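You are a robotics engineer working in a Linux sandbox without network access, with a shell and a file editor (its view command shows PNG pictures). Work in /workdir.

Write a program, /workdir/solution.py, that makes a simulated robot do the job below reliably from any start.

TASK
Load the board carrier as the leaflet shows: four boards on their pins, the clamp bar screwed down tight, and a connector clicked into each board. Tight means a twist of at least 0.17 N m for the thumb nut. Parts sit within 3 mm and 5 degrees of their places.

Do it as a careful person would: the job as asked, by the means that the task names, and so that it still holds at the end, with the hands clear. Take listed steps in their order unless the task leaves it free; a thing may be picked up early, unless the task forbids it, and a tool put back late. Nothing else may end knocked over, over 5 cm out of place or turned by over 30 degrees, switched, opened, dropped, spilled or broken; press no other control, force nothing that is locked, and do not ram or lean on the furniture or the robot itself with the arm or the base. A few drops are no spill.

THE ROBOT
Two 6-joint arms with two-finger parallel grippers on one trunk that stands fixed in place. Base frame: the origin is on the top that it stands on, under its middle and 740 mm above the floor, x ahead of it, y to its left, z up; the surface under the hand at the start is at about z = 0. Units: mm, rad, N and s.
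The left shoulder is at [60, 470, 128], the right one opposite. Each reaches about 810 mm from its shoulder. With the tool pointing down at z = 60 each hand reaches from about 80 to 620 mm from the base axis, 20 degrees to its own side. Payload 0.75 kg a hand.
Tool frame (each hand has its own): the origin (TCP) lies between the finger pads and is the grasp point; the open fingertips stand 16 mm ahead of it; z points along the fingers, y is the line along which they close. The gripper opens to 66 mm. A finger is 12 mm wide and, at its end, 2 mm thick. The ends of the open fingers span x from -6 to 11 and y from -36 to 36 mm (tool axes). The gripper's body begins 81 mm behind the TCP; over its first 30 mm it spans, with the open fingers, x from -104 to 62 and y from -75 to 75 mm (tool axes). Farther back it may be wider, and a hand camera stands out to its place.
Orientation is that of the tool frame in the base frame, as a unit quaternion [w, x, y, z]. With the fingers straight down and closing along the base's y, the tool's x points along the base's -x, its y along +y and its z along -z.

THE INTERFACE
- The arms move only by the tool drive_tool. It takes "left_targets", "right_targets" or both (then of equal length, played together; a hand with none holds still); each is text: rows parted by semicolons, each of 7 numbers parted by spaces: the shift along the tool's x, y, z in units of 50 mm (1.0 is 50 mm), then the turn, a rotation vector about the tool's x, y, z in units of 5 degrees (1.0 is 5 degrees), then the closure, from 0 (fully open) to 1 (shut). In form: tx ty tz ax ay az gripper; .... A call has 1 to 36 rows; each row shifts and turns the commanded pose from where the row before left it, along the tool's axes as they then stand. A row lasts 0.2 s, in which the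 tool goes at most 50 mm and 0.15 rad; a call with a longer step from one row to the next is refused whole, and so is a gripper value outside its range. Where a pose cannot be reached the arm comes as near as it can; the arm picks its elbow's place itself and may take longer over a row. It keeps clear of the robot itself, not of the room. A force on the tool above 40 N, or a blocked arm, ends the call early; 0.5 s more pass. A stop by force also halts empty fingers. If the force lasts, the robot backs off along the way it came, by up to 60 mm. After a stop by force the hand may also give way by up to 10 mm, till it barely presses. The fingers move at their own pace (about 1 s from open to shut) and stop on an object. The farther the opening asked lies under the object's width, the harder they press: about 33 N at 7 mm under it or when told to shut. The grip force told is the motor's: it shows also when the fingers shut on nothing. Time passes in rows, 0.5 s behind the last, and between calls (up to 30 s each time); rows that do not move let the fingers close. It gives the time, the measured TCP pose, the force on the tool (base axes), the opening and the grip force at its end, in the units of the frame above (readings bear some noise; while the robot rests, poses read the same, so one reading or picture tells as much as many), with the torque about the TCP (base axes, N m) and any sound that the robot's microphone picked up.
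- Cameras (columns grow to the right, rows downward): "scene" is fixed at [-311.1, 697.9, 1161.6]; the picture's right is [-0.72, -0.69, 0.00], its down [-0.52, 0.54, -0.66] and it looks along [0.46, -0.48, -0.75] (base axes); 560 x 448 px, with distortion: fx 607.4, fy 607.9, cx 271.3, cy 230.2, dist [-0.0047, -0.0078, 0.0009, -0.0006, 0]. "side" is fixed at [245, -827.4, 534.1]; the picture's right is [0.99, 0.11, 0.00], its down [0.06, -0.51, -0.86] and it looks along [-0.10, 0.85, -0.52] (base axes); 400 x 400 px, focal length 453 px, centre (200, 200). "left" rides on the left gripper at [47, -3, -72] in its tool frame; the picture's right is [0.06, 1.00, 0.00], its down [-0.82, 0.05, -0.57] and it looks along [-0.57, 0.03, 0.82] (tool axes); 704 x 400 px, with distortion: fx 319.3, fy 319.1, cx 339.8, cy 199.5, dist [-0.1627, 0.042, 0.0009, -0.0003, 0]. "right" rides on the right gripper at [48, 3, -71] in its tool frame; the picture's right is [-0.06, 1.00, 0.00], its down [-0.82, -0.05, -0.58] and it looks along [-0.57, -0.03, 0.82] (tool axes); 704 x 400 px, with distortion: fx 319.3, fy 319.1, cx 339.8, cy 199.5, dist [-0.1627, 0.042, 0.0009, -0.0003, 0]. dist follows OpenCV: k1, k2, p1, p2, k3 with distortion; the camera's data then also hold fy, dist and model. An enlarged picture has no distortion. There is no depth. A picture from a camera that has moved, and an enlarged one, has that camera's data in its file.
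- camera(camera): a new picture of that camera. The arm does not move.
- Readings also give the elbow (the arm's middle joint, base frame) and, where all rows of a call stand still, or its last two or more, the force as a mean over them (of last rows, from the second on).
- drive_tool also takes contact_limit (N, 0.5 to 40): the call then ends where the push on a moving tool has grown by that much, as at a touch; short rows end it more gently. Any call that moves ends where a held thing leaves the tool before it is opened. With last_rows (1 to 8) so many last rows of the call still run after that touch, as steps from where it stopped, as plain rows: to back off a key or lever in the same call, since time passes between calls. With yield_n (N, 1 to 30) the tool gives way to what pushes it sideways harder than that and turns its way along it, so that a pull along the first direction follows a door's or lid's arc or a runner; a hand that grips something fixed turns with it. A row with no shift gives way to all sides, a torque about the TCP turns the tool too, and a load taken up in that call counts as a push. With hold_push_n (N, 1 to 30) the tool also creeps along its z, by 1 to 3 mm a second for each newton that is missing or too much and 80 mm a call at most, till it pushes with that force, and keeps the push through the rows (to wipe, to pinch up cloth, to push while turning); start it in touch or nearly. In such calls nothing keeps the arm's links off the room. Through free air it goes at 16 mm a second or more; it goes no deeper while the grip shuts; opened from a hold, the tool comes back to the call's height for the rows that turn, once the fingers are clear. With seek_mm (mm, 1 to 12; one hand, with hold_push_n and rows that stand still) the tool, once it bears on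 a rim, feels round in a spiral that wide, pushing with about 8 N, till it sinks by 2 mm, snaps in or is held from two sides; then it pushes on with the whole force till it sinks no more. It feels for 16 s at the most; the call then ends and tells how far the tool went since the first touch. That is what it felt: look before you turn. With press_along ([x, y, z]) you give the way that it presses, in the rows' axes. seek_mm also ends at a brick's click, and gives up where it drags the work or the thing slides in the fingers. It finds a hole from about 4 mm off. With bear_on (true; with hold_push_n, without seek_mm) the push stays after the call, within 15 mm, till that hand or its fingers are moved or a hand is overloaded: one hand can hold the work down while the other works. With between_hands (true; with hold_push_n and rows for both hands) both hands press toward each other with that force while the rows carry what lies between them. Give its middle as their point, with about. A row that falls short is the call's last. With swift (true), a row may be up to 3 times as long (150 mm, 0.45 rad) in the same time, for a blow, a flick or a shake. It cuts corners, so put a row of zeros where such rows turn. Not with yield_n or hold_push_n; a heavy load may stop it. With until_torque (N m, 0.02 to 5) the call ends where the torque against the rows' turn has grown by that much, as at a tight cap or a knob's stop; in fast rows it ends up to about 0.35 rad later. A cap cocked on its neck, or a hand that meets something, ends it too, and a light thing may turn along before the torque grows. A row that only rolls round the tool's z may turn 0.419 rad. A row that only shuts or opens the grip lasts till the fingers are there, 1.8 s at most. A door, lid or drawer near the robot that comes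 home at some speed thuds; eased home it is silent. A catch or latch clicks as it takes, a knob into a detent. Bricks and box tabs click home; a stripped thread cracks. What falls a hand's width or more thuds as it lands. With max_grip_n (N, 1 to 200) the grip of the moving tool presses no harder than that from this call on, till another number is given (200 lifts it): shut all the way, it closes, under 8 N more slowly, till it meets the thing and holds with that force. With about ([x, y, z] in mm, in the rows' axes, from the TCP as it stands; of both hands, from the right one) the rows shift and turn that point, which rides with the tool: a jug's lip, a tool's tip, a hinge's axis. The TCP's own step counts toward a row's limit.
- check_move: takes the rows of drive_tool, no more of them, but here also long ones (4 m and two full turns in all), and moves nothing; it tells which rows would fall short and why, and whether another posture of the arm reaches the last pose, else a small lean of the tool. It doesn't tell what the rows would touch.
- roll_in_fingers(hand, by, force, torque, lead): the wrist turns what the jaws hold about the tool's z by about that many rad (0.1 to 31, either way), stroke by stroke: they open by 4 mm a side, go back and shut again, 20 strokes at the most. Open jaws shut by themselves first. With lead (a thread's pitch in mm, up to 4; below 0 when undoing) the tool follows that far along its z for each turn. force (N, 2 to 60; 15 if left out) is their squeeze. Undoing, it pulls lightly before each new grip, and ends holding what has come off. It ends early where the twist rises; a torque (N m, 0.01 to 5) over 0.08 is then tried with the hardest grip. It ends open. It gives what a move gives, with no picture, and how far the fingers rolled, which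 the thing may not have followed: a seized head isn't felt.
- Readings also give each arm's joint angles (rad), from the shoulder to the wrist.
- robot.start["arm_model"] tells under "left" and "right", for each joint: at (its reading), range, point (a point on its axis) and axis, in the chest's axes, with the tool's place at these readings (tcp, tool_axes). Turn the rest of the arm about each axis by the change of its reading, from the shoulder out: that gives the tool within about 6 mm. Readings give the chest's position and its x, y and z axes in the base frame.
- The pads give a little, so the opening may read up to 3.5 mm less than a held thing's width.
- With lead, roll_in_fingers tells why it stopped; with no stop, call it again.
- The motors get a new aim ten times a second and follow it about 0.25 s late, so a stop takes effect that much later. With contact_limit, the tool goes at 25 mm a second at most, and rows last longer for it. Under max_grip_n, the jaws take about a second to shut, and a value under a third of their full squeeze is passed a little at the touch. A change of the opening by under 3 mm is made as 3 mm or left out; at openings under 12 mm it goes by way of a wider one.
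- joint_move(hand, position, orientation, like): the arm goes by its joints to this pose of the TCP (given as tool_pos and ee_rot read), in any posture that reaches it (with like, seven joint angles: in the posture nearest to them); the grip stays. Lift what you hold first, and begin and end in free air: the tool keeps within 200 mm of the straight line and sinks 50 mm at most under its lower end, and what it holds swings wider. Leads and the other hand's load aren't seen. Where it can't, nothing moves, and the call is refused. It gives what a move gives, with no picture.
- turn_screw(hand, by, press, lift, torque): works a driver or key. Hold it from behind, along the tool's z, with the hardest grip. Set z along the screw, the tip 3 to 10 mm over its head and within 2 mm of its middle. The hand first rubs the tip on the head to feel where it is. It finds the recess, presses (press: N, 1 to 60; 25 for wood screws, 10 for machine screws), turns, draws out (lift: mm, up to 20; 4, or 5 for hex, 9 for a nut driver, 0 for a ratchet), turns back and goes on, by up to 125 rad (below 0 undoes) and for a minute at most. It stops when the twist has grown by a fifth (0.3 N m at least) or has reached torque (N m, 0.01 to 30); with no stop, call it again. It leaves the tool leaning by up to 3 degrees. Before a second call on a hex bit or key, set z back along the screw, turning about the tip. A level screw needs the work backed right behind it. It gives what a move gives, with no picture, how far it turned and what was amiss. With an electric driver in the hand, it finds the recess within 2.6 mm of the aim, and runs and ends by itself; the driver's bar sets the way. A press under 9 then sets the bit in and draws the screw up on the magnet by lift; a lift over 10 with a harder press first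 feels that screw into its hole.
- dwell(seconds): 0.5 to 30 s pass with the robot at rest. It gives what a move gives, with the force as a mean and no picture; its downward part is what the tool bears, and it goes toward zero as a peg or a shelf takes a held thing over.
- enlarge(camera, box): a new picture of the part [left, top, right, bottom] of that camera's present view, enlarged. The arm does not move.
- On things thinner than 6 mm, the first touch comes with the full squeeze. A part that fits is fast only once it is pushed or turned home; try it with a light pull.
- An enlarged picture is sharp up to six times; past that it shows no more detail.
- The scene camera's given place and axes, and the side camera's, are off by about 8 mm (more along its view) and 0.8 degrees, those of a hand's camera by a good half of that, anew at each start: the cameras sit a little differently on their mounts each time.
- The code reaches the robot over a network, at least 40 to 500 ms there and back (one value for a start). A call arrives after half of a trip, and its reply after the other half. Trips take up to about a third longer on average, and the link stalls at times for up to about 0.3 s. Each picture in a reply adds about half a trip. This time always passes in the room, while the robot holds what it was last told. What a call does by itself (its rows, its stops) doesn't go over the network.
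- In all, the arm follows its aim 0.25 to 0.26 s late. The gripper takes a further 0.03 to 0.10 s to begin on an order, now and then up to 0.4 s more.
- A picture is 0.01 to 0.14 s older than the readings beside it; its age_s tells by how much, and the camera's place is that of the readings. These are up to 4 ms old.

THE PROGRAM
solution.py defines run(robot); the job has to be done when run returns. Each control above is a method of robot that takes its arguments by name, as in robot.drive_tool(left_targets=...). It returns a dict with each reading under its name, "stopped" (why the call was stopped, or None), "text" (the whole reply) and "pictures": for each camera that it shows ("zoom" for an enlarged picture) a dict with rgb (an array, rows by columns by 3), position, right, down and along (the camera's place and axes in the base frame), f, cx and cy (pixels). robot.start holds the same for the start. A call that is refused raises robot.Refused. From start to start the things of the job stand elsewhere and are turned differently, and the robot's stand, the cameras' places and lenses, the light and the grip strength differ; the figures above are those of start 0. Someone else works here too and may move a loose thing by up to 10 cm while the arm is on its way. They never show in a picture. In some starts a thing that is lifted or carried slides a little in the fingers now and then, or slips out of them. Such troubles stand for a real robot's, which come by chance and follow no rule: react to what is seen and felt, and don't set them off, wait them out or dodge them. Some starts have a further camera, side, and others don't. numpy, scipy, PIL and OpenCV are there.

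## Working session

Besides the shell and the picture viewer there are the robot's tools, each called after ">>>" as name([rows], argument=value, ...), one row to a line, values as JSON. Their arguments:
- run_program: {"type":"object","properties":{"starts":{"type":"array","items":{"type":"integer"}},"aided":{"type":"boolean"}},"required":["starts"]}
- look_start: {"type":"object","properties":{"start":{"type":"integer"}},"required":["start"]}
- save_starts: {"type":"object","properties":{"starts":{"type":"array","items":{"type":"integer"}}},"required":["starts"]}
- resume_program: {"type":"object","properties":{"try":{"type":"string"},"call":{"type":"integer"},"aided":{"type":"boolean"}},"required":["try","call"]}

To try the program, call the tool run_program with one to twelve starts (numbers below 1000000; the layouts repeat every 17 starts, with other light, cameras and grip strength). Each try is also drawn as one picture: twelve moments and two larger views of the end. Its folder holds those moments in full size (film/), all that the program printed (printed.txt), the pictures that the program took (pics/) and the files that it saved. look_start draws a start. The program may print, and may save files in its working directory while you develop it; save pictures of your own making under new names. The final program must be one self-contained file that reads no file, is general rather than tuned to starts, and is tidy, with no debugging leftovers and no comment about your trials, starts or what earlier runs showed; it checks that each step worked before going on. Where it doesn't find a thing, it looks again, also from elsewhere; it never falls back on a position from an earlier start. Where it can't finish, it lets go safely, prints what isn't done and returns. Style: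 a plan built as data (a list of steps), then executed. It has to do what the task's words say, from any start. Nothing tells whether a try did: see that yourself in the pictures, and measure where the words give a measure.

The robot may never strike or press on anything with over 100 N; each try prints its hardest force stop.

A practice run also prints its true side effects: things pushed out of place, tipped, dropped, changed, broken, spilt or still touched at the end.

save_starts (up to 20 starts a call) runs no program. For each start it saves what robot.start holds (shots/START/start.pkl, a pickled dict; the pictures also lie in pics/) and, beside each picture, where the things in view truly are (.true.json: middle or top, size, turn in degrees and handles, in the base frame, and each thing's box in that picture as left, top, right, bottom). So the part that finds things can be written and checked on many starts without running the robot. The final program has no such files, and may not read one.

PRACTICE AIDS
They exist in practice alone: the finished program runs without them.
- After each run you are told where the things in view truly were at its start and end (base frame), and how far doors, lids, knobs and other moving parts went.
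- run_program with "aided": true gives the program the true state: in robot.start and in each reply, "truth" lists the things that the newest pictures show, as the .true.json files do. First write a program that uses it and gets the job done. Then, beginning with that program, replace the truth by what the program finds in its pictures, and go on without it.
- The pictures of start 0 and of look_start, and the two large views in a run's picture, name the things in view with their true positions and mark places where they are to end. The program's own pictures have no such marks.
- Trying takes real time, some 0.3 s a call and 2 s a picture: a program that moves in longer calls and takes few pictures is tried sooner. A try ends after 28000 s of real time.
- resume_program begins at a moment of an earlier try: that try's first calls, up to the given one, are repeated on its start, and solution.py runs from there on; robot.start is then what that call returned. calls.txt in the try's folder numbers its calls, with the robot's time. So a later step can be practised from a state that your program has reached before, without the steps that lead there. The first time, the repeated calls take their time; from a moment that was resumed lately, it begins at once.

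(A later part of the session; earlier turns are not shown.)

```bash
cd /workdir; cat src/d_parts.py src/e_kin.py src/f_hand.py
```

```text
# ---------------------------------------------------------------- the gripper and the parts

FULL_OPENING, WRIST_RANGE = 66.0, 2.6
PAD_TOP, SPACER_TOP, BAR_LEVEL, STUD_TOP = 32.1, 42.9, 42.5, 63.0
PADS = (-90, -30, 30, 90)
PINS = ((-18, -23), (18, -1))
STUDS = ((-132, 12), (132, 12))
SOCKET = (0, -14, 1.6)


def finger_corners(opening, side, grow=0.0):
    corners = np.array([[8.1, 0, 14.5], [-1.8, 0, 14.6], [8.1, 1.7, 14.5], [-1.8, 1.7, 14.6],
                        [20.1, 4.8, -40.8], [17.9, 24.9, -36.2], [-23.9, 6.3, -44.6], [-23.9, 26, -44.6]])
    corners += grow * np.sign(corners - [3, 1, 0])
    return (corners + [0, opening / 2, 0]) * [1, side, 1]


def knuckle_corners(opening, side):
    corners = np.vstack([rod(16, -50.7, (6, 11), (27, 11), sides=10)[:, [0, 2, 1]], block((-25, 15), (4, 27), (-81, -44))])
    return (corners + [0, opening / 2, 0]) * [1, side, 1]


def finger_outline(opening):
    """The edges of the fingers that stand out against the bench in the hand's own camera."""
    shape, facing = Shape(), np.array([0.6, 0, -0.8])
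    for side in (-1, 1):
        c = finger_corners(opening, side)
        shape.rows = np.vstack([shape.rows] + [edge_rows(c[a], c[b], facing, facing, 1.0)
                                               for a, b in ((2, 5), (0, 1), (0, 2), (1, 6))])
    return shape


def finger_screen(opening):
    """What the fingers hide from the hand's own camera."""
    return Shape([solid for side in (-1, 1)
                  for solid in (finger_corners(opening, side, 0.6), knuckle_corners(opening, side))], step=100)


def gripper_bulk(opening):
    """The room that a gripper takes, with its camera and wrist."""
    tips = [(block((-6, 9), (0, 2), (15, 16)) + [0, opening / 2, 0]) * [1, side, 1] for side in (-1, 1)]
    fingers = [np.vstack([finger_corners(opening, side), tip]) for side, tip in zip((-1, 1), tips)]
    body = [block((-104, 62), (-75, 75), (-115, -81)), block((-115, 70), (-60, 60), (-215, -115)),
            block((25, 70), (-24, 24), (-90, -60))] + [knuckle_corners(opening, side) for side in (-1, 1)]
    return Shape(fingers, step=4) + Shape(body, step=10)


def robot_bulk():
    """The trunk and the feet of the arms."""
    pole = np.vstack([ring(0, 0, 60, 42, 8), ring(-150, 0, 500, 42, 8)])
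    feet = [rod(60, y, (0, r), (z, r), sides=8) for y in (-470, 470) for z, r in ((25, 120), (170, 75))]
    return Shape([rod(0, 0, (0, 60), (45, 60), sides=12), pole] + feet, step=12)


def leaflet_bulk(half_width):
    """A standing leaflet, with room to spare; the middle of its front foot is the origin, x points back."""
    section = ((-8, 0), (205, 0), (92, 278), (110, 278))
    return Shape([np.array([[x, y, z] for x, z in section for y in (-half_width, half_width)], float)], step=12)


class Kind:
    """What is known of a kind of part: its edges, the room it takes and how it may be held.

    A grip is the point between the pads, the axis along which they close, the width there and
    how far ahead of the TCP that point lies. The part looks the same after each of its turns.
    It lies at its level over the bench. Let down onto its seat, it meets it at the height of its entry,
    and under the height called lodged it has found its way in. While it is carried it may hang low by its sag.
    """

    def __init__(self, name, shape, bulk, grips=(), turns=(0,), level=0.0, entry=0.0, lodged=0.0, sag=4.0):
        self.name, self.shape, self.bulk = name, shape, Shape(bulk, step=4)
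        self.grips, self.turns, self.level = grips, turns, level
        self.entry, self.lodged, self.sag = entry, lodged, sag
        self.outline = 0.6 * shape.edges(np.array([100, 100, 300.0]))[:, 6].sum()


def make_carrier():
    plate = [block((-150, 150), (-55, 55), (2, 8), 0.9), block((-150, 150), (-55, 55), (8, 24), 1.4)]
    pads = [block((x - 20.55, x + 20.55), (-25.55, 23.55), (23.2, PAD_TOP), 0.8) for x in PADS]
    pins = [rod(x + a, b, (PAD_TOP, 1.5), (34.9, 1.5), (37.1, 0.7), sides=16) for x in PADS for a, b in PINS]
    spacers = [rod(x, y, (24, 6), (SPACER_TOP - 0.8, 6), (SPACER_TOP, 5.2)) for x, y in STUDS]
    studs = [rod(x, y, (SPACER_TOP, 3.05), (61.5, 3.05), (STUD_TOP, 2)) for x, y in STUDS]
    shape = Shape(plate + pads + pins + spacers + studs, [ring(x, -40, 24, 5) for x in (-135, 135)], 1.5)
    bulk = [block((-150, 150), (-55, 55), (0, 24))]
    bulk += [block((x - 20.5, x + 20.5), (-25.5, 23.5), (24, PAD_TOP)) for x in PADS]
    bulk += [rod(x, y, (24, r), (z, r), sides=8) for x, y in STUDS for z, r in ((SPACER_TOP, 6), (STUD_TOP, 3.2))]
    return Kind("carrier", shape, bulk)


def make_board():
    plate, can = block((-22, 22), (-27, 27), (0, 1.65)), block((-13, 13), (4, 20), (1, 10.65), 0.6)
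    walls = [block(x, y, (1.65, 5.6)) for x, y in (
        ((-14.4, -12.3), (-22.4, -5.6)), ((12.3, 14.4), (-22.4, -5.6)), ((-14.4, 14.4), (-7.7, -5.6)),
        ((-14.4, 3), (-22.4, -20.3)), ((7.2, 14.4), (-22.4, -20.3)))]
    chips = [block((-19.6, -13.6), (8, 16), (1.65, 2.35)), block((15.5, 19.5), (11, 17), (1.65, 2.3))]
    holes = [ring(x, y, 1.65, r) for x, y in PINS for r in (1.9, 2.95)]
    bulk = [plate, block((-13, 13), (4, 20), (0, 10.7)), block((-14.4, 14.4), (-22.4, -5.6), (0, 5.6))]
    grips = [((0, -8, 0.8), 0, 44, 10.5), ((0, 0, 0.8), 1, 54, 10.5), ((0, 12, 8), 0, 26, 11.5)]
    return Kind("board", Shape([plate, can] + walls + chips, holes, 1.0), bulk, grips, level=12, entry=5, lodged=2)


def make_bar():
    body = block((-145, 145), (-8, 8), (2, 10))
    shape = Shape([body], [ring(x, 0, 10, 3.5) for x, _ in STUDS], 1.5)
    return Kind("bar", shape, [body], [((0, 0, 6), 1, 16, 8), ((0, 0, 6), 1, 16, 11.5)], (0, 180), level=12,
                entry=STUD_TOP - 2 - BAR_LEVEL, lodged=3, sag=22)


def make_nut():
    body = rod(0, 0, (4, 12.25), (14, 12.25), sides=48)
    bulk = [rod(0, 0, (0, 7), (4, 12), (14, 12), sides=12)]
    return Kind("nut", Shape([body], [ring(0, 0, 14, 3.27)], 1.0), bulk, [((0, 0, 9), 1, 24, 10.5)],
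                range(0, 360, 30), entry=STUD_TOP - 10 - BAR_LEVEL, lodged=8)


def make_connector():
    body, key = block((-12, 12), (-6, 6), (0, 14), 0.8), block((3.5, 6.5), (-8.3, -5.5), (0.1, 4.7))
    flex, head = block((-10.5, -0.5), (-0.1, 0.1), (13, 32)), block((-10.5, -0.5), (-1.75, 1.75), (31.3, 37.8))
    plates = block((-12.1, 12.1), (-5.6, 5.6), (0.3, 5.8))
    bulk = [block((-12, 12), (-6, 6), (0, 14)), key, block((-10.5, -0.5), (-2, 2), (14, 38))]
    grips = [((0, 0, 10), 1, 12, 11.5), ((0, 0, 10), 0, 24, 11.5)]
    return Kind("connector", Shape([body, key, flex, head, plates], step=0.7), bulk, grips, entry=4, lodged=2.6)


CARRIER, BOARD, BAR, NUT, CONNECTOR = make_carrier(), make_board(), make_bar(), make_nut(), make_connector()


class Thing:
    """A part and where it is: on the bench, or at a pose of its own on the carrier or in a hand."""

    def __init__(self, kind, T):
        self.kind, self.fitted, self.askew = kind, False, False
        self.put(T)

    def put(self, T, parent=None):
        self.parent, self.local = parent, T if parent is None else inverse(parent.T) @ T

    @property
    def T(self):
        return self.local if self.parent is None else self.parent.T @ self.local

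    @property
    def corners(self):
        return apply(self.T, self.kind.bulk.corners)

# ---------------------------------------------------------------- kinematics

class Linkage:
    """An arm's six joints, rebuilt at zero angles from the robot's own description."""

    def __init__(self, start, hand):
        model = start["arm_model"][hand]
        used = [j for j, axis in enumerate(model["axis"]) if norm(axis) > 0.5]
        self.used, self.limits = used, np.array(model["range"])[used]
        points, axes, at = (np.array(model[key], float)[used] for key in ("point", "axis", "at"))
        self.sense = np.sign(axes[0, 2])
        self.base = points[1] + [0, 0, start["chest position"][2]]
        upper = spin(-axes[1] * at[1]) @ (points[2] - points[1])
        outward = spin([0, 0, self.sense * at[0]])[:, 0]
        self.upper = np.array([upper @ outward, 0, upper[2]])
        self.fore = norm(points[4] - points[2])
        self.tool = norm(np.array(model["tcp"]) - points[4])
        self.crook = np.arctan2(self.upper[0], self.upper[2])

    def frames(self, q):
        """Places and axes of the joints, and the tool's pose."""
        R, at, points, axes = np.eye(3), self.base, [], []
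        roll, pitch = np.array([0, 0, self.sense]), np.array([0, 1.0, 0])
        links = (None, self.upper, [0, 0, self.fore], None, None, [0, 0, self.tool])
        for angle, axis, link in zip(q, (roll, pitch, pitch, roll, pitch, roll), links):
            points.append(at)
            axes.append(R @ axis)
            R = R @ spin(axis * angle)
            at = at if link is None else at + R @ link
        return np.array(points), np.array(axes), pose(at, turn=R)

    def forward(self, q):
        return self.frames(q)[2]

    def jacobian(self, q, point=None):
        points, axes, T = self.frames(q)
        return np.vstack([np.cross(axes, (T[:3, 3] if point is None else point) - points).T, axes.T])

    def solve(self, T):
        """The elbow-up angles for a tool pose, or None where it is beyond reach."""
        wrist = T[:3, 3] - self.tool * T[:3, 2] - self.base
        upper, span = norm(self.upper), norm(wrist)
        fold = (span ** 2 - upper ** 2 - self.fore ** 2) / (2 * upper * self.fore)
        if abs(fold) > 1:
            return None
        fold = np.arccos(fold)
        heading = np.arctan2(wrist[1], wrist[0])
        lean = np.arctan2(norm(wrist[:2]), wrist[2]) - np.arctan2(self.fore * np.sin(fold),
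                                                                  upper + self.fore * np.cos(fold))
        W = (spin([0, 0, heading]) @ spin([0, lean + fold, 0])).T @ T[:3, :3]
        return np.array([self.sense * heading, lean - self.crook, fold + self.crook,
                         self.sense * np.arctan2(W[1, 2], W[0, 2]), np.arccos(np.clip(W[2, 2], -1, 1)),
                         self.sense * np.arctan2(W[2, 1], -W[2, 0])])



# ---------------------------------------------------------------- a hand and its camera

class Hand:
    """One arm. Its poses are true ones: the readings, mended by the joints' offsets and the tool's skew."""

    def __init__(self, robot, name):
        self.robot, self.name, self.linkage = robot, name, Linkage(robot.start, name)
        self.offsets, self.skew, self.closure = np.zeros(6), np.zeros(3), 0.0
        self.clicks = 0
        self.read(robot.start)
        self.aim, self.aim_known = self.linkage.forward(self.angles), False
        self.plain = View(robot.start["pictures"][name])
        self.told_mount = self.mount = inverse(self.aim) @ self.plain.told

    def read(self, reply):
        """Take in the readings; the tool's place is told more finely than the angles, and sharpens them."""
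        angles = np.array(reply[self.name + "_joint angles"])[self.linkage.used]
        J = self.linkage.jacobian(angles)[:3]
        miss = reply[self.name + "_tool_pos"] - self.linkage.forward(angles)[:3, 3]
        self.angles = angles + np.linalg.solve(J.T @ J + 2e4 * np.eye(6), J.T @ miss)
        self.opening, self.reply = reply[self.name + "_opening"], reply
        self.clicks += any(sound in str(reply.get("heard")) for sound in ("snap", "click"))

    def forward(self, angles):
        return self.linkage.forward(angles + self.offsets) @ pose(turn=spin(self.skew))

    @property
    def T(self):
        return self.forward(self.angles)

    @property
    def push(self):
        """The force with which the tool bears down, friction and all."""
        return self.reply[self.name + "_wrist_force"][2]

    @property
    def torque(self):
        """The torque that holds the tool back from turning clockwise, friction and all."""
        return self.reply[self.name + "_wrist_torque"][2]

    @property
    def wound(self):
        """How far the last joint is turned clockwise, seen along the fingers."""
        return self.linkage.sense * self.angles[5]

    def solve(self, T, fold=0.3):
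        """The readings at which the tool has this pose, or None; the elbow keeps at least that fold."""
        angles = self.linkage.solve(T @ pose(turn=spin(-self.skew)))
        if angles is not None:
            angles = angles - self.offsets
            angles[5] = np.radians(wrap(np.degrees(angles[5])))
            room = np.minimum(angles - self.linkage.limits[:, 0], self.linkage.limits[:, 1] - angles)
            if room.min() > 0.08 and angles[2] > self.linkage.crook + fold and angles[4] > 0.3:
                return angles
        return None

    def aim_for(self, T):
        angles = self.solve(T, 0.15)
        if angles is None:
            raise Setback(f"the {self.name} hand does not reach there")
        return self.linkage.forward(angles)

    def play(self, aims, **options):
        """Run through commanded poses, one row each."""
        for first in range(0, len(aims), 36):
            rows = []
            for aim in aims[first:first + 36]:
                step, self.aim = untwist(inverse(self.aim) @ aim), aim
                rows.append(" ".join(f"{v:.6f}" for v in (*step[:3] / 50, *np.degrees(step[3:]) / 5, self.closure)))
            self.read(self.robot.drive_tool(**{self.name + "_targets": "; ".join(rows)}, **options))
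            lag = apart(self.linkage.forward(self.angles), self.aim)
            if self.reply["stopped"] or "hold_push_n" in options or norm(lag[:3]) > 45 or norm(lag[3:]) > 0.15:
                self.forget_aim()
                if self.reply["stopped"] and not options:
                    raise Setback(f"the {self.name} hand was stopped: {self.reply['stopped']}")
                return

    def forget_aim(self):
        self.aim, self.aim_known = self.linkage.forward(self.angles), False

    def renew_aim(self):
        """After a call that chose its own way, set the commanded pose outright."""
        if not self.aim_known:
            self.aim = raised(self.linkage.forward(self.angles), 3)
            x, y, z, w = Rotation.from_matrix(self.aim[:3, :3]).as_quat()
            try:
                self.read(self.robot.joint_move(hand=self.name, position=list(self.aim[:3, 3]),
                                                orientation=[w, x, y, z], like=self.reply[self.name + "_joint angles"]))
                self.aim_known = True
            except self.robot.Refused:
                self.forget_aim()

    def shift(self, by, step=3.0, turn=(0, 0, 0), sway=(), **options):
        """Move the commanded pose in short rows; sway is a list of offsets laid over them."""
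        count = max(1, int(np.ceil(max(norm(by) / step, norm(turn) / 0.05))), len(sway))
        sway = list(sway) + [np.zeros(3)] * (count - len(sway))
        aims = [nudged(self.aim, np.r_[by, turn] * (k + 1) / count + np.r_[sway[k], 0, 0, 0]) for k in range(count)]
        if self.linkage.solve(aims[-1]) is None:
            raise Setback(f"the {self.name} hand does not reach there")
        self.play(aims, **options)

    def roll(self, angle, by=np.zeros(3), **options):
        """Roll the tool clockwise about its own axis, with a small shift; gives how far it got."""
        count, before = max(1, int(np.ceil(abs(angle) / 0.41))), self.wound
        self.play([pose(by * k / count) @ self.aim @ pose(yaw=np.degrees(angle) * k / count)
                   for k in range(1, count + 1)], **options)
        return self.wound - before

    def press(self, newtons):
        """Push straight down with that force."""
        self.play([self.aim] * 3, hold_push_n=newtons, press_along=[float(v) for v in -self.aim[2, :3]])

    def seek(self):
        """Feel round, bearing lightly on a rim, till the held part sinks in."""
        self.ease()
        self.play([self.aim] * 2, hold_push_n=6, seek_mm=3, press_along=[float(v) for v in -self.aim[2, :3]])

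    def ease(self):
        """Take the push off, so that the hand does not drop when it opens."""
        for _ in range(10):
            if self.push < 3:
                break
            self.shift(np.clip(0.45 * self.push, 1.5, 9) * UP)

    def open_to(self, opening, **options):
        self.closure = float(np.clip(1 - opening / FULL_OPENING, 0, 1))
        self.play([self.aim], **options)

    def bearing(self, point):
        return np.degrees(np.arctan2(*(point - self.linkage.base)[1::-1]))

    def across(self, T):
        """The bearing square to a pose's x that lies nearer to the arm's own."""
        return min((yaw_of(T) - 90, yaw_of(T) + 90), key=lambda yaw: abs(wrap(yaw - self.bearing(T[:3, 3]))))

    def sideways(self):
        """The way the tool goes when only the first joint turns."""
        way = np.cross(UP, self.aim[:3, 3] - self.linkage.base)
        return way / norm(way)

    def miss(self, goal, point=(0, 0, 0)):
        return apply(goal, point) - apply(self.T, point)

    def rise(self, mm, step=4.0):
        """Lift the tool straight up by about that much, whatever friction holds it back."""
        goal = raised(self.T, mm)
        self.shift((mm + 4) * UP, step)
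        for _ in range(3):
            if self.miss(goal)[2] > 2:
                self.shift((self.miss(goal)[2] + 1) * UP, step)

    def face(self, goal, within):
        """Turn the tool to the goal's axes, to within so many degrees about each base axis."""
        for _ in range(4):
            if np.all(np.abs(np.degrees(apart(self.T, goal)[3:])) < within):
                break
            turn = apart(self.linkage.forward(self.angles), self.aim_for(pose(self.T[:3, 3], turn=goal[:3, :3])))
            self.shift(turn[:3], turn=turn[3:])

    def glide(self, goal, point=(0, 0, 0), within=0.5, over=1.0, tries=16):
        """Bring a point of the tool down onto its goal in ever shorter steps, so that friction holds steady.

        The first joint has no part in going down; a fading sway leaves it in the middle of its play.
        """
        for _ in range(tries):
            miss = self.miss(goal, point)
            aside, above = norm(miss[:2]), -miss[2]
            if aside < within and -1 < above < over:
                return True
            if above < -1:
                self.rise(4 - above)
                continue
            drop = 0.6 * above if aside < max(within, 0.3 * above) else 0.3 * above
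            side = self.sideways()
            sway = [side * mm for mm in np.repeat([3, -2.5, 2, -1.6, 1.2, -0.7, 0], 2)]
            self.shift(np.r_[0.8 * miss[:2], -drop - 0.4 * (above > 1)], max(0.7, drop / 5),
                       sway=sway if abs(miss @ side) > 0.7 * within and above > 0 else ())
        return norm(self.miss(goal, point)) < within + 1

    def snap(self, around=None, margin=3.0):
        """A picture from the hand's camera, enlarged round the given points if there are any."""
        if around is None:
            picture = self.robot.camera(camera=self.name)["pictures"][self.name]
        else:
            self.plain.camera = self.T @ self.mount
            pixels = self.plain.project(around)
            grow = margin * self.plain.focal[0] / max(self.plain.depth(around).min(), 40)
            low, high = pixels.min(0) - grow, pixels.max(0) + grow
            half = np.maximum((high - low) / 2, self.plain.size / 12)
            middle = np.clip((low + high) / 2, self.plain.size / 12, self.plain.size * 11 / 12)
            box = np.r_[np.maximum(middle - half, 0), np.minimum(middle + half, self.plain.size)]
            picture = self.robot.enlarge(camera=self.name, box=[int(v) for v in box])["pictures"]["zoom"]
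        view = View(picture)
        view.hand, view.opening, view.angles = self, self.opening, self.angles
        self.locate(view)
        return view

    def locate(self, view):
        """Give a picture the camera pose that the present offsets and mount imply."""
        view.tool = self.forward(view.angles)
        view.camera = view.tool @ self.mount
        view.screen = view.fingers = finger_screen(view.opening).moved(view.tool)

    def find_mount(self, views):
        """Find how the camera sits on the hand from where the open fingers show."""
        outline, fits = finger_outline(FULL_OPENING), []
        for view in views:
            view.camera, view.screen = self.told_mount, Shape()
            guesses = [pose(self.told_mount[:3, 2] * mm) for mm in sorted(range(-18, 19, 3), key=abs)]
            fits.append(best_fit(view, outline, guesses, spread(8, 0.5), 18, 0.4))
        best = max(fit.found for fit in fits)
        if best < 0.6:
            raise Setback(f"the {self.name} camera does not show the fingers")
        error = np.median([untwist(fit.T) for fit in fits if fit.found > best - 0.1], axis=0)
        self.mount = inverse(twist(error)) @ self.told_mount
```

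```bash
cd /workdir; cat src/g_bench.py src/h_map.py
```

```text
# ---------------------------------------------------------------- the bench: what stands where, and ways through it

def attitude(T):
    """A tool pose's lean from straight down, as a level rotation vector, and its yaw in degrees."""
    axis = np.cross(-UP, T[:3, 2])
    lean = axis * np.arctan2(norm(axis), -T[2, 2]) / max(norm(axis), 1e-9)
    return lean, yaw_of(spin(-lean) @ T[:3, :3] @ DOWNWARD)


def pointing(xyz, yaw=0.0, pitch=0.0):
    """A tool pose with the fingers down; with a pitch they point back, against the camera's look."""
    return pose(xyz, turn=spin(np.radians(yaw) * UP) @ spin([0, np.radians(pitch), 0]) @ DOWNWARD)


def way_through(places, start, goal, winding):
    """Tool poses, a row apart, through the places; the tool turns between the second and the last but one."""
    (lean0, yaw0), (lean1, yaw1) = attitude(start), attitude(goal)
    sweep = wrap(yaw1 - yaw0) + winding
    turn = np.radians(abs(sweep)) + norm(lean1 - lean0)
    shares = np.r_[0, np.linspace(0, 1, len(places) - 2), 1]
    way = []
    for a, b, share0, share1 in zip(places, places[1:], shares, shares[1:]):
        count = int(np.ceil(max(norm(b - a) / 18, (share1 - share0) * turn / 0.1) - 0.01))
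        for part in (np.arange(count) + 1) / max(count, 1):
            share = share0 + part * (share1 - share0)
            lean, yaw = lean0 + share * (lean1 - lean0), yaw0 + share * sweep
            way.append(pose(a + part * (b - a), turn=spin(lean) @ spin(np.radians(yaw) * UP) @ DOWNWARD))
    return way or [goal]


class Bench:
    """The hands, the parts and the fixtures, as far as they are known."""

    def __init__(self, robot):
        self.robot, self.hands = robot, [Hand(robot, "left"), Hand(robot, "right")]
        self.things, self.carrier, self.map = [], Thing(CARRIER, pose()), None
        self.robot_bulk, self.leaflets = robot_bulk(), leaflet_bulk(900).moved(pose((410, 0, 0)))
        self.grippers = {}

    def other(self, hand):
        return self.hands[hand is self.hands[0]]

    def load(self, hand):
        return next((thing for thing in self.things if thing.parent is hand), None)

    def gripper(self, opening):
        opening = round(opening)
        if opening not in self.grippers:
            shape = gripper_bulk(opening)
            self.grippers[opening] = shape, Bulk(shape)
        return self.grippers[opening]

    def room(self, without=(), hand=None):
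        """All that stands in the way: fixtures and parts and, for a given hand, the other one."""
        shape = self.robot_bulk + self.leaflets
        for thing in self.things:
            if thing not in without:
                shape += thing.kind.bulk.moved(thing.T)
        if hand:
            shape += self.gripper(FULL_OPENING)[0].moved(self.other(hand).T)
        return Bulk(shape)

    def is_free(self, place, mm):
        """Whether nothing known stands within so many mm of a place on the bench."""
        return self.room().distance(np.array([[*place[:2], z] for z in (5, 13, 20)]), mm) >= mm

    @staticmethod
    def gap(room, body, T, most):
        return min(room.gap(body, T, most), apply(T, body.points)[:, 2].min())

    def route(self, hand, goal):
        """A way to the goal within reach and clear of everything: as low and as straight as may be."""
        start, load = hand.T, self.load(hand)
        shape, body = self.gripper(hand.opening)
        if load:
            sagged = inverse(start) @ raised(load.T, -load.kind.sag)
            body = Bulk(shape + load.kind.bulk.moved(load.local) + load.kind.bulk.moved(sagged))
        room = self.room([load], hand)
        ends = [(T[:3, 3], self.gap(room, body, T, 15) - 2) for T in (start, goal)]
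        base, floor = hand.linkage.base, max(start[2, 3], goal[2, 3])

        def above(T, height):
            place = np.r_[T[:2, 3], height]
            while hand.solve(pose(place, turn=T[:3, :3])) is None and norm((place - base)[:2]) > 300:
                place[:2] += 0.03 * (base - place)[:2]
            return place

        def passable(way):
            angles = hand.angles
            for T in way:
                before, angles = angles, hand.solve(T, 0.2)
                if angles is None or np.abs(angles - before).max() > 0.8:
                    return False
            return all(self.gap(room, body, T, 15) >= min(13, *(gap + 0.2 * norm(T[:3, 3] - place)
                                                                 for place, gap in ends)) for T in way)

        if norm(apart(start, goal)[:2]) > 45:
            floor = max(floor, 90)
        for height in [floor] + [z for z in (90, 120, 160, 210, 260, 320) if z > floor + 10]:
            a, b = above(start, height), above(goal, height)
            middle = (a + b) / 2
            outward = np.r_[(middle - base)[:2], 0] / norm((middle - base)[:2])
            inner = np.r_[base[:2], height] + 330 * outward
            for between, winding in itertools.product(([], [inner], [inner, inner]), (0, 360, -360)):
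                way = way_through([start[:3, 3], a, *between, b, goal[:3, 3]], start, goal, winding)
                if passable(way):
                    return way
        raise NoWay(f"no clear way for the {hand.name} hand")

    def travel(self, hand, goal, beside=False):
        """Take a hand to the goal; the other one makes room first, unless the two are to work side by side."""
        other, side = self.other(hand), np.sign(hand.linkage.base[1])
        if not beside and -side * other.T[1, 3] < 200 + max(0.0, 120 - side * goal[1, 3]):
            self.travel(other, self.rest(other), True)
        hand.renew_aim()
        aims = [hand.aim_for(T) for T in self.route(hand, goal)]
        hand.play(aims + aims[-1:])

    def viewpoints(self, hand, point, distance, bearing=None, slants=(30, 42, 18, 52), beside=False):
        """Tool poses from which the hand's camera looks at the point, the handiest first."""
        bearing = hand.bearing(point) if bearing is None else bearing
        room, fixtures = self.room([self.load(hand)], hand if beside else None), self.robot_bulk + self.leaflets
        for turn, slant in itertools.product((0, -30, 30, -60, 60, -90, 90, -130, 130, 180), slants):
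            T = pointing((0, 0, 0), bearing + turn, 20 - slant)
            eye = point - distance * T[:3, :3] @ [-np.sin(np.radians(20)), 0, np.cos(np.radians(20))]
            T[:3, 3] = eye - T[:3, :3] @ hand.mount[:3, 3]
            if (hand.solve(T, 0.45) is not None and self.gap(room, self.gripper(hand.opening)[1], T, 30) >= 30
                    and not fixtures.hides(eye, np.array([point + 30 * UP]))[0]):
                yield T

    def visit(self, hand, goals, beside=False):
        """Take the hand to the first of the goals that it finds a way to."""
        for goal in itertools.islice(goals, 6):
            try:
                return self.travel(hand, goal, beside)
            except NoWay:
                continue
        raise NoWay(f"the {hand.name} hand finds no place to look from")

    def sight(self, view, thing, guesses, doubt, reach_mm, grain_mm=0.7, normal=UP, keep=4):
        """Fit a part, with any boards on it, to a picture; edges that the fingers or other parts hide are left out."""
        shape, other_hand = thing.kind.shape, self.other(view.hand)
        view.screen = view.fingers + self.gripper(other_hand.opening)[0].moved(other_hand.T)
        for other in self.things:
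            if other.parent is thing and other.kind is BOARD:
                shape += BOARD.shape.moved(other.local)
            elif other is not thing:
                view.screen += other.kind.bulk.moved(other.T)
        return best_fit(view, shape, guesses, doubt, reach_mm, grain_mm, keep, normal)

    @staticmethod
    def rest(hand):
        return pointing((270, 0.9 * hand.linkage.base[1], 220))


# ---------------------------------------------------------------- a map of the bench, and patterns in it

CELL, MAP_X, MAP_Y = 2.0, (-20, 660), (-720, 720)


def map_points(cells, level=0.0):
    """Base-frame points of map cells given as (column, row)."""
    cells = np.asarray(cells, float)
    return np.stack([MAP_X[0] + CELL * cells[..., 1], MAP_Y[0] + CELL * cells[..., 0],
                     np.full(cells.shape[:-1], level)], -1)


def map_cells(points):
    return (np.asarray(points, float)[..., 1::-1] - [MAP_Y[0], MAP_X[0]]) / CELL


def ramp(values, zero, one):
    return np.clip((values - zero) / (one - zero), 0, 1).astype(np.float32)


def best_apart(rated, count, mm):
    """The best of some (score, pose) pairs that lie at least so far from each other."""
    kept = []
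    for score, T in sorted(rated, key=lambda item: -item[0]):
        if len(kept) < count and all(norm(apart(T, other)[:2]) > mm for _, other in kept):
            kept.append((score, T))
    return kept


class Map:
    """Pictures laid flat on a level over the bench, with colours taken against the bench's own blue.

    Glare hides dark and green things from some places only, so these count if any steep view shows them.
    """

    def __init__(self, views, level):
        points = map_points(np.dstack(np.meshgrid(*(np.arange((b - a) / CELL) for a, b in (MAP_Y, MAP_X)))), level)
        self.dark, self.green, self.pale, self.foreign, merit = np.zeros((5, *points.shape[:2]), np.float32)
        for view in views:
            coarse = view.shows(points[::3, ::3].reshape(-1, 3), 2.5).reshape(points[::3, ::3].shape[:2])
            shown = cv2.erode(coarse.astype(np.uint8), np.ones((3, 3), np.uint8)).repeat(3, 0).repeat(3, 1)
            shown = shown[:len(points), :points.shape[1]] > 0
            tint = np.log(view.sample(view.rgb, view.project(points)) + 10)
            bare = shown & (tint[..., 2] - tint[..., 0] > 0.15) & (tint[..., 2] > 4.2)
            if bare.sum() < 200:
                continue
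            red, green, blue = np.moveaxis(tint - np.median(tint[bare], 0), 2, 0)
            warm, dark = ramp(red - blue, 0.06, 0.22), ramp(green, -0.35, -0.8)
            distance = norm(points - view.eye, 2)
            steepness = shown * (view.eye[2] - level) / distance
            best = steepness / distance ** 2 > merit
            merit = np.maximum(merit, steepness / distance ** 2)
            self.pale[best], self.foreign[best] = (warm * (1 - dark))[best], np.maximum(warm, dark)[best]
            steep = ramp(steepness, 0.55, 0.7)
            self.dark = np.maximum(self.dark, steep * np.maximum(dark, warm * ramp(green, -0.05, -0.35)))
            self.green = np.maximum(self.green, steep * ramp(np.minimum(green - red + 0.3, green - blue), 0.1, 0.25)
                                    * ramp(green - (red + blue) / 2, 0.03, 0.12))
        self.shown = (merit > 0).astype(np.float32)

    def is_bare(self, place, mm):
        """Whether the bench showed bare all round a place."""
        (left, top), (right, bottom) = (map_cells(place + side * mm).astype(int) for side in (-1, 1))
        return np.maximum(self.foreign, 1 - self.shown)[top:bottom, left:right].mean() < 0.04

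    def matches(self, layer, rate, yaws, count, mm):
        """Poses where a pattern suits a layer best; rate judges it by the means over boxes in its own axes."""
        rated, stack = [], np.dstack([layer * self.shown, self.shown])
        for yaw in yaws:
            corners = apply(pose(yaw=-yaw), [[x, y, 0] for x in MAP_X for y in MAP_Y])
            frame = pose(yaw=yaw) @ pose(corners.min(0))
            origin, right, down = map_cells(apply(frame, CELL * np.array([[0, 0, 0], [1, 0, 0], [0, 1, 0]])))
            size = (np.ptp(corners, axis=0)[:2] / CELL).astype(int)
            flat = cv2.warpAffine(stack, np.c_[right - origin, down - origin, origin], size,
                                  flags=cv2.INTER_LINEAR | cv2.WARP_INVERSE_MAP)

            def mean(xs, ys, unseen=0.5):
                box = [max(1, round(np.ptp(span) / CELL)) for span in (xs, ys)]
                sums = cv2.blur(flat, box, borderType=cv2.BORDER_CONSTANT)
                means = (sums[..., 0] + 0.03 * unseen) / (sums[..., 1] + 0.03)
                return np.roll(means, [-round(np.mean(span) / CELL) for span in (ys, xs)], (0, 1))

            score = rate(mean) * (flat[..., 1] > 0.5)
            for _ in range(count):
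                row, column = np.unravel_index(score.argmax(), score.shape)
                rated.append((float(score[row, column]), frame @ pose((CELL * column, CELL * row, 0))))
                cv2.circle(score, (int(column), int(row)), int(mm / CELL), -1, -1)
        return best_apart(rated, count, mm)

    def carriers(self):
        """A dark frame with no dark round it."""
        def rate(mean):
            sides = [mean((-150, 150), s * np.array([34, 54])) - mean((-150, 150), s * np.array([58, 78]))
                     + mean(s * np.array([120, 148]), (-54, 54)) - mean(s * np.array([154, 178]), (-54, 54))
                     for s in (-1, 1)]
            return (sides[0] + sides[1] + np.minimum(*sides)) / 6
        return self.matches(self.dark, rate, range(0, 180, 5), 3, 80)

    def bars(self):
        """A long pale strip, paler than what lies on either side and beyond its ends."""
        def rate(mean):
            ends = sum(mean(s * np.array([115, 143]), (-6, 6)) - np.maximum.reduce(
                [mean(s * np.array([120, 146]), (11, 21)), mean(s * np.array([120, 146]), (-21, -11)),
                 mean(s * np.array([151, 165]), (-8, 8))]) for s in (-1, 1))
            return (ends + 3 * mean((-143, 143), (-6, 6)) - 3 * np.minimum(
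                mean((-143, 143), (24, 34)), mean((-143, 143), (-34, -24)))) / 5
        return self.matches(self.pale, rate, range(0, 180, 3), 3, 40)

    def leaflets(self):
        """The foot of a wide sheet, with bare bench before and beside it."""
        def rate(mean):
            foot = [mean((2, 24), span, 0.7) - mean((-20, -2), span, 0.2) for span in ((-205, -70), (-70, 70), (70, 205))]
            sides = sum(mean((4, 50), s * np.array([185, 208]), 0.7) - mean((4, 50), s * np.array([220, 245]), 0.2)
                        for s in (-1, 1))
            return (sum(foot) + sides + mean((20, 90), (-200, 200), 0.7)) / 6
        return self.matches(self.pale, rate, range(-24, 25, 2), 2, 380)

    def boards(self):
        """Green patches of a board's size."""
        def rate(mean):
            return 2 * mean((-26, 26), (-26, 26), 0) - 1.5 * mean((-38, 38), (-38, 38), 0)
        return self.matches(self.green, rate, (0, 30, 60), 7, 45)

    def small_parts(self):
        """Spots of a nut's or a connector's size, with mostly bare bench round them."""
        def rate(mean):
            around = np.sort([mean(s * np.array([19, 27]), (-10, 10), 0.3) for s in (-1, 1)]
                             + [mean((-10, 10), s * np.array([19, 27]), 0.3) for s in (-1, 1)], 0)
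            return mean((-8, 8), (-8, 8), 0) - 0.5 * around[2] - 0.3 * around[3] - 0.5 * around[1]
        return self.matches(self.foreign, rate, (0, 45), 20, 26)
```

```bash
cd /workdir; cat src/i_find.py src/j_plan.py
```

```text
# ---------------------------------------------------------------- finding the parts, and the arms' own errors

SURVEYS = (((170, 200, 0, 20), (215, 260, 0, 3), (265, 200, 0, -10), (310, 260, 0, -24), (230, 400, -90, 0)),
           ((240, 130, 60, 0), (300, 330, -150, 10), (300, 420, -30, -15), (190, 100, -50, -5)))


def survey(bench, round_number):
    """Pictures of the whole bench from high up, taken with shut fingers."""
    views = []
    for hand in bench.hands:
        side = np.sign(hand.linkage.base[1])
        hand.open_to(0)
        for x, y, yaw, pitch in SURVEYS[round_number % len(SURVEYS)]:
            try:
                bench.travel(hand, pointing((x, side * y, 320), side * yaw, pitch))
                views.append(hand.snap())
            except NoWay:
                continue
        hand.open_to(FULL_OPENING)
        bench.travel(hand, bench.rest(hand))
    return views


def level_pose(T, level=0.0):
    return pose((T[0, 3], T[1, 3], level), yaw_of(T))


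def calibrate(bench, sightings):
    """Choose the joints' offsets so that all pictures show the carrier in one place, flat on the bench.

    Gives how far each sighting then disagrees, in standard deviations.
    """
    def swing(point, mm, degrees):
        lever = np.block([[np.eye(3), np.cross(np.eye(3), point)], [np.zeros((3, 3)), np.eye(3)]])
        return lever @ np.diag(spread(mm, degrees) ** 2) @ lever.T

    measured = []
    for view, camera, (fit, _) in sightings:
        local = inverse(camera) @ fit.T
        noise = (np.linalg.inv(fit.information + np.eye(6) * 1e-3) + swing(inverse(local)[:3, 3], 0.7, 0.1)
                 + swing(25 * UP, 0.3, (0.6, 0.2, 0.1)))
        measured.append((view, local, np.linalg.inv(np.linalg.cholesky(noise))))

    def adopt(values):
        for hand, angles in zip(bench.hands, np.radians(values[:16]).reshape(2, 8)):
            hand.offsets, hand.skew = angles[:6], np.r_[angles[6:], 0]
        bench.carrier.put(pose((*values[16:18], 0), values[18]))

    def misfit(values):
        adopt(values)
        return np.concatenate([weight @ untwist(inverse(bench.carrier.T) @ view.hand.forward(view.angles)
                                                @ view.hand.mount @ local) for view, local, weight in measured]
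                              + [values[:16] / np.tile([0.8, 0.8, 0.8, 3, 3, 3, 0.5, 0.5], 2)])

    start = np.degrees([np.r_[hand.offsets, hand.skew[:2]] for hand in bench.hands]).ravel()
    best = least_squares(misfit, np.r_[start, bench.carrier.T[:2, 3], yaw_of(bench.carrier.T)], loss="soft_l1", f_scale=2)
    adopt(best.x)
    return np.abs(best.fun[:-16]).reshape(-1, 6).max(1)


def sight_carrier(bench, hand, swing, rough):
    """Look across the whole carrier and fit it both ways round; rough means that the hand's error is not known."""
    T = bench.carrier.T
    middle = apply(T, 25 * UP)
    slants = (32, 42, 22, 52) if swing else (22, 32, 42, 52)
    bench.visit(hand, bench.viewpoints(hand, middle, 360, hand.across(T) + swing, slants))
    view = hand.snap(bench.carrier.corners, 55 if rough else 20)
    yaws, heights = (range(-8, 9, 2), (0, -14, 14, -28, 28)) if rough else ((0, -2, 2, -4, 4), (0, -8, 8))
    fits = []
    for flip in (0, 180):
        guesses = [pose((view.eye - middle) * mm / 360) @ turned(T, flip + yaw) for yaw in yaws for mm in heights]
        fits.append(bench.sight(view, bench.carrier, guesses, spread(30, 4), 60 if rough else 25, 1.8, None))
    return view, view.camera, fits


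def calibrate_hand(bench, hand, sightings):
    """Add sightings of the carrier until four by this hand agree; says whether enough of them did."""
    def own():
        return sum(view.hand is hand for view, *_ in sightings)

    for attempt, swing in enumerate((0, 45, -45, 20, -20, 65, -65)):
        if own() == 4 or (attempt == 2 and not sightings):
            break
        try:
            view, camera, fits = sight_carrier(bench, hand, swing, own() == 0)
        except NoWay:
            continue
        if max(fit.found for fit in fits) > 0.5:
            sightings.append((view, camera, fits))
            if sum(fits[1].found - fits[0].found for *_, fits in sightings) > 0:
                bench.carrier.put(turned(bench.carrier.T, 180))
                for *_, fits in sightings:
                    fits.reverse()
            misfits = calibrate(bench, sightings)
            if misfits.max() > 4 and own() > 2:
                sightings.pop(misfits.argmax())
                calibrate(bench, sightings)
    return own() >= 3


def find_carrier(bench, views):
    """Find the carrier, and from it the error of both arms."""
    leads = [(score, T, hand) for hand in bench.hands
             for score, T in Map([view for view in views if view.hand is hand], 20).carriers()]
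    for _, T, first in sorted(leads, key=lambda lead: -lead[0])[:3]:
        bench.carrier.put(T)
        bench.things, sightings = [bench.carrier], []
        if all(calibrate_hand(bench, hand, sightings) for hand in (first, bench.other(first))):
            for view in views:
                view.hand.locate(view)
            return True
    bench.things = []
    return False


def follow_carrier(bench, views):
    """Find the carrier again, where it was or else where the pictures hint at it."""
    known = bench.carrier.T
    for T in [known] + [T for _, T in Map(views, 20).carriers()]:
        for hand in sorted(bench.hands, key=lambda hand: norm(T[:3, 3] - hand.linkage.base)):
            bench.carrier.put(level_pose(T))
            try:
                fit = max(sight_carrier(bench, hand, 0, True)[2], key=lambda fit: fit.found)
            except NoWay:
                continue
            if fit.found > 0.5:
                bench.carrier.put(level_pose(fit.T))
                return True
    bench.carrier.put(known)
    return False


def find_leaflets(bench, views):
    feet = [T for score, T in Map(views, 0).leaflets() if score > 0.68]
    if feet:
        bench.leaflets = sum((leaflet_bulk(222).moved(T) for T in feet), Shape())


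def is_white(view, thing):
    """Whether a connector's body is white; other plugs have the same shape."""
    pixels = view.project(apply(thing.T, [[[x, y, 14] for x in (3, 6, 9) for y in (-3, 0, 3)]]))
    colour = np.median(view.sample(view.rgb, pixels)[0], 0) + 5
    red, green, blue = np.log(colour / (np.median(view.rgb.reshape(-1, 3), 0) + 5))
    return 0.03 < red - blue < 0.65 and green > -0.15


def inspect(bench, lead, kinds):
    """Take a close look at a place; gives the part of one of the kinds that lies there, or None."""
    place, long = lead[:3, 3], BAR in kinds
    for hand in sorted(bench.hands, key=lambda hand: norm(place - hand.linkage.base)):
        try:
            bench.visit(hand, bench.viewpoints(hand, place + 10 * UP, 330 if long else 230,
                                               hand.across(lead) if long else None))
            break
        except NoWay:
            continue
    else:
        return None
    things, reach = [Thing(kind, level_pose(lead, kind.level)) for kind in kinds], 35 if BOARD in kinds else 20
    view, rated = hand.snap(np.vstack([thing.corners for thing in things]), reach + 4), [(0, None)]
    for thing in things:
        yaws = {BAR: range(-4, 5), NUT: (0,)}.get(thing.kind, range(0, 360, 10))
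        fit = bench.sight(view, thing, [turned(thing.T, yaw) for yaw in yaws], spread((reach, reach, 2), (0.7, 0.7, 8)),
                          reach, 0.8 if NUT in kinds else 1.2, keep=6)
        thing.put(level_pose(fit.T, thing.kind.level))
        if fit.found > 0.42 and fit.length > thing.kind.outline and (thing.kind is not CONNECTOR or is_white(view, thing)):
            rated.append((fit.found, thing))
    return max(rated, key=lambda item: item[0])[1]


NEEDED = {BOARD: 4, BAR: 1, NUT: 2, CONNECTOR: 4}


def missing(bench):
    return [kind for kind, count in NEEDED.items() if sum(thing.kind is kind for thing in bench.things) < count]


def find_parts(bench, views):
    """Follow up what the pictures hint at until no part is missing."""
    low, high = Map(views, 12), Map(views, 22)
    bench.map = bench.map or low
    for kinds, leads, least in (((BOARD,), low.boards, 0.08), ((BAR,), high.bars, 0.6),
                                ((NUT, CONNECTOR), low.small_parts, 0.5)):
        for score, lead in leads() if set(kinds) & set(missing(bench)) else ():
            if score > least and set(kinds) & set(missing(bench)) and bench.is_free(lead[:3, 3], 10):
                thing = inspect(bench, lead, kinds)
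                if thing and thing.kind in missing(bench) and bench.is_free(thing.T[:3, 3], 4):
                    bench.things.append(thing)


def take_stock(bench):
    """Find the carrier and, afresh, all parts that are not on it; what one round of pictures misses, the next may show."""
    bench.things = [thing for thing in bench.things if thing is bench.carrier or thing.parent]
    bench.map = None
    for round_number in range(len(SURVEYS)):
        views = survey(bench, round_number)
        if bench.map is None:
            if not (follow_carrier if bench.things else find_carrier)(bench, views):
                continue
            find_leaflets(bench, views)
        find_parts(bench, views)
        if not missing(bench):
            break
    if bench.map is None:
        raise Setback("the carrier was not found")
    print('missing', [kind.name for kind in missing(bench)])  # DEV


# ---------------------------------------------------------------- choosing a hand and a hold

class Seat:
    """Where a part is to go: a pose on another part, or on the bench."""

    def __init__(self, parent, local, upright=False):
        self.parent, self.local, self.upright = parent, local, upright

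    @property
    def T(self):
        return self.local if self.parent is None else self.parent.T @ self.local


class Hold:
    """The tool's pose in a part's frame, and the width between the pads."""

    def __init__(self, grip, flip, lean):
        point, axis, self.width, depth = grip
        self.local, self.lean = pointing((0, 0, 0), flip + 90 * (axis == 0), lean), lean
        self.local[:3, 3] = point - depth * self.local[:3, 2]


class Move:
    """One way to carry a part to a seat: which hand, how it holds, and how the part is turned at either end."""

    def __init__(self, price, hand, hold, pick_turn, seat_turn):
        self.price, self.hand, self.hold, self.pick_turn, self.seat_turn = price, hand, hold, pick_turn, seat_turn


def widest_opening(bench, room, T, width):
    """The opening round a part that leaves the most to spare on both sides of the fingers, and that margin."""
    options = []
    for spare in (8, 5, 3):
        opening = min(width + 2 * spare, FULL_OPENING)
        options.append((min((opening - width) / 2, room.gap(bench.gripper(opening)[1], T, spare)), opening))
        if options[-1][0] >= spare:
            break
    return max(options)[::-1]


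def strain(bench, hand, room, T, width):
    """How awkward it is for a hand to hold a part at this tool pose; infinite where it cannot."""
    angles = hand.solve(T, 0.4)
    if angles is None or hand.solve(raised(T, 45), 0.25) is None or apply(T, (0, 0, 16))[2] < 1.5:
        return np.inf
    margin = widest_opening(bench, room, T, width)[1]
    if margin < 1.2 or room.gap(bench.gripper(width)[1], raised(T, 35), 3) < 3:
        return np.inf
    stretch = max(0.0, 0.95 - (angles[2] - hand.linkage.crook))
    return 6 * stretch ** 2 + 2 * max(0.0, 1 - margin / 4) + 3 * max(0.0, abs(angles[5]) - 2.5) + max(0.0, 0.7 - angles[4])


def moves(bench, thing, start, seat):
    """The ways to carry a part from a pose to a seat, the best first."""
    kind, room, found = thing.kind, bench.room([thing]), []
    for hand, (index, grip), flip in itertools.product(bench.hands, enumerate(kind.grips), (0, 180)):
        for lean in (0,) if seat.upright else (0, 12, -12, 24, -24):
            hold = Hold(grip, flip, lean)
            price = 0.05 * abs(lean) + 0.3 * index + 0.2 * (flip > 0)
            if (found and price > min(move.price for move in found) + 1) or (flip and 180 in kind.turns):
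                continue
            ends = []
            for T in (seat.T, start):
                ends.append(min((strain(bench, hand, room, T @ pose(yaw=turn) @ hold.local, hold.width), turn)
                                for turn in kind.turns))
                if ends[-1][0] == np.inf:
                    break
            else:
                found.append(Move(price + ends[0][0] + ends[1][0], hand, hold, ends[1][1], ends[0][1]))
    return sorted(found, key=lambda move: move.price)


def occupant(bench, kind, seat):
    """The part of that kind that sits in a seat, or None."""
    return next((thing for thing in bench.things if thing.kind is kind and thing.parent is seat.parent
                 and norm(apart(thing.T, seat.T)[:2]) < 15), None)


def stopovers(bench, thing, seat):
    """Places where one hand may leave a part for the other: free pads for a board, else bare bench."""
    if thing.kind is BOARD:
        pads = [Seat(bench.carrier, pose((x, 0, PAD_TOP))) for x in PADS]
        return [pad for pad in pads if not occupant(bench, BOARD, pad) and norm(apart(pad.T, seat.T)[:2]) > 15]
    places = [np.array([x, y, 0.0]) for x in range(110, 400, 20) for y in range(-160, 161, 20)]
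    places.sort(key=lambda place: max(norm(place - hand.linkage.base) for hand in bench.hands))
    places = best_apart([(-k, pose(place)) for k, place in enumerate(places)
                         if bench.map.is_bare(place, 28) and bench.is_free(place, 45)], 5, 50)
    return [Seat(None, turned(T, yaw_of(seat.T))) for _, T in places]


def next_leg(bench, kind, seat):
    """The part to take for a seat, the seat that it goes to next, and the move that takes it there."""
    spares = sorted((thing for thing in bench.things if thing.kind is kind and not thing.fitted),
                    key=lambda thing: norm(apart(thing.T, seat.T)[:2]))
    if not spares:
        raise Setback(f"no {kind.name} was found")
    options = [(move.price + 0.4 * rank, thing, seat, move) for rank, thing in enumerate(spares)
               for move in moves(bench, thing, thing.T, seat)[:1]]
    for thing in spares:
        if any(option[0] < 4.5 for option in options):
            break
        for stop in stopovers(bench, thing, seat):
            first = moves(bench, thing, thing.T, stop)
            second = first and moves(bench, thing, stop.T, seat)
            if second:
                options.append((3 + first[0].price + second[0].price, thing, stop, first[0]))
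    if not options:
        raise NoWay(f"neither hand can take a {kind.name} to its place")
    return min(options, key=lambda option: option[0])[1:]
```

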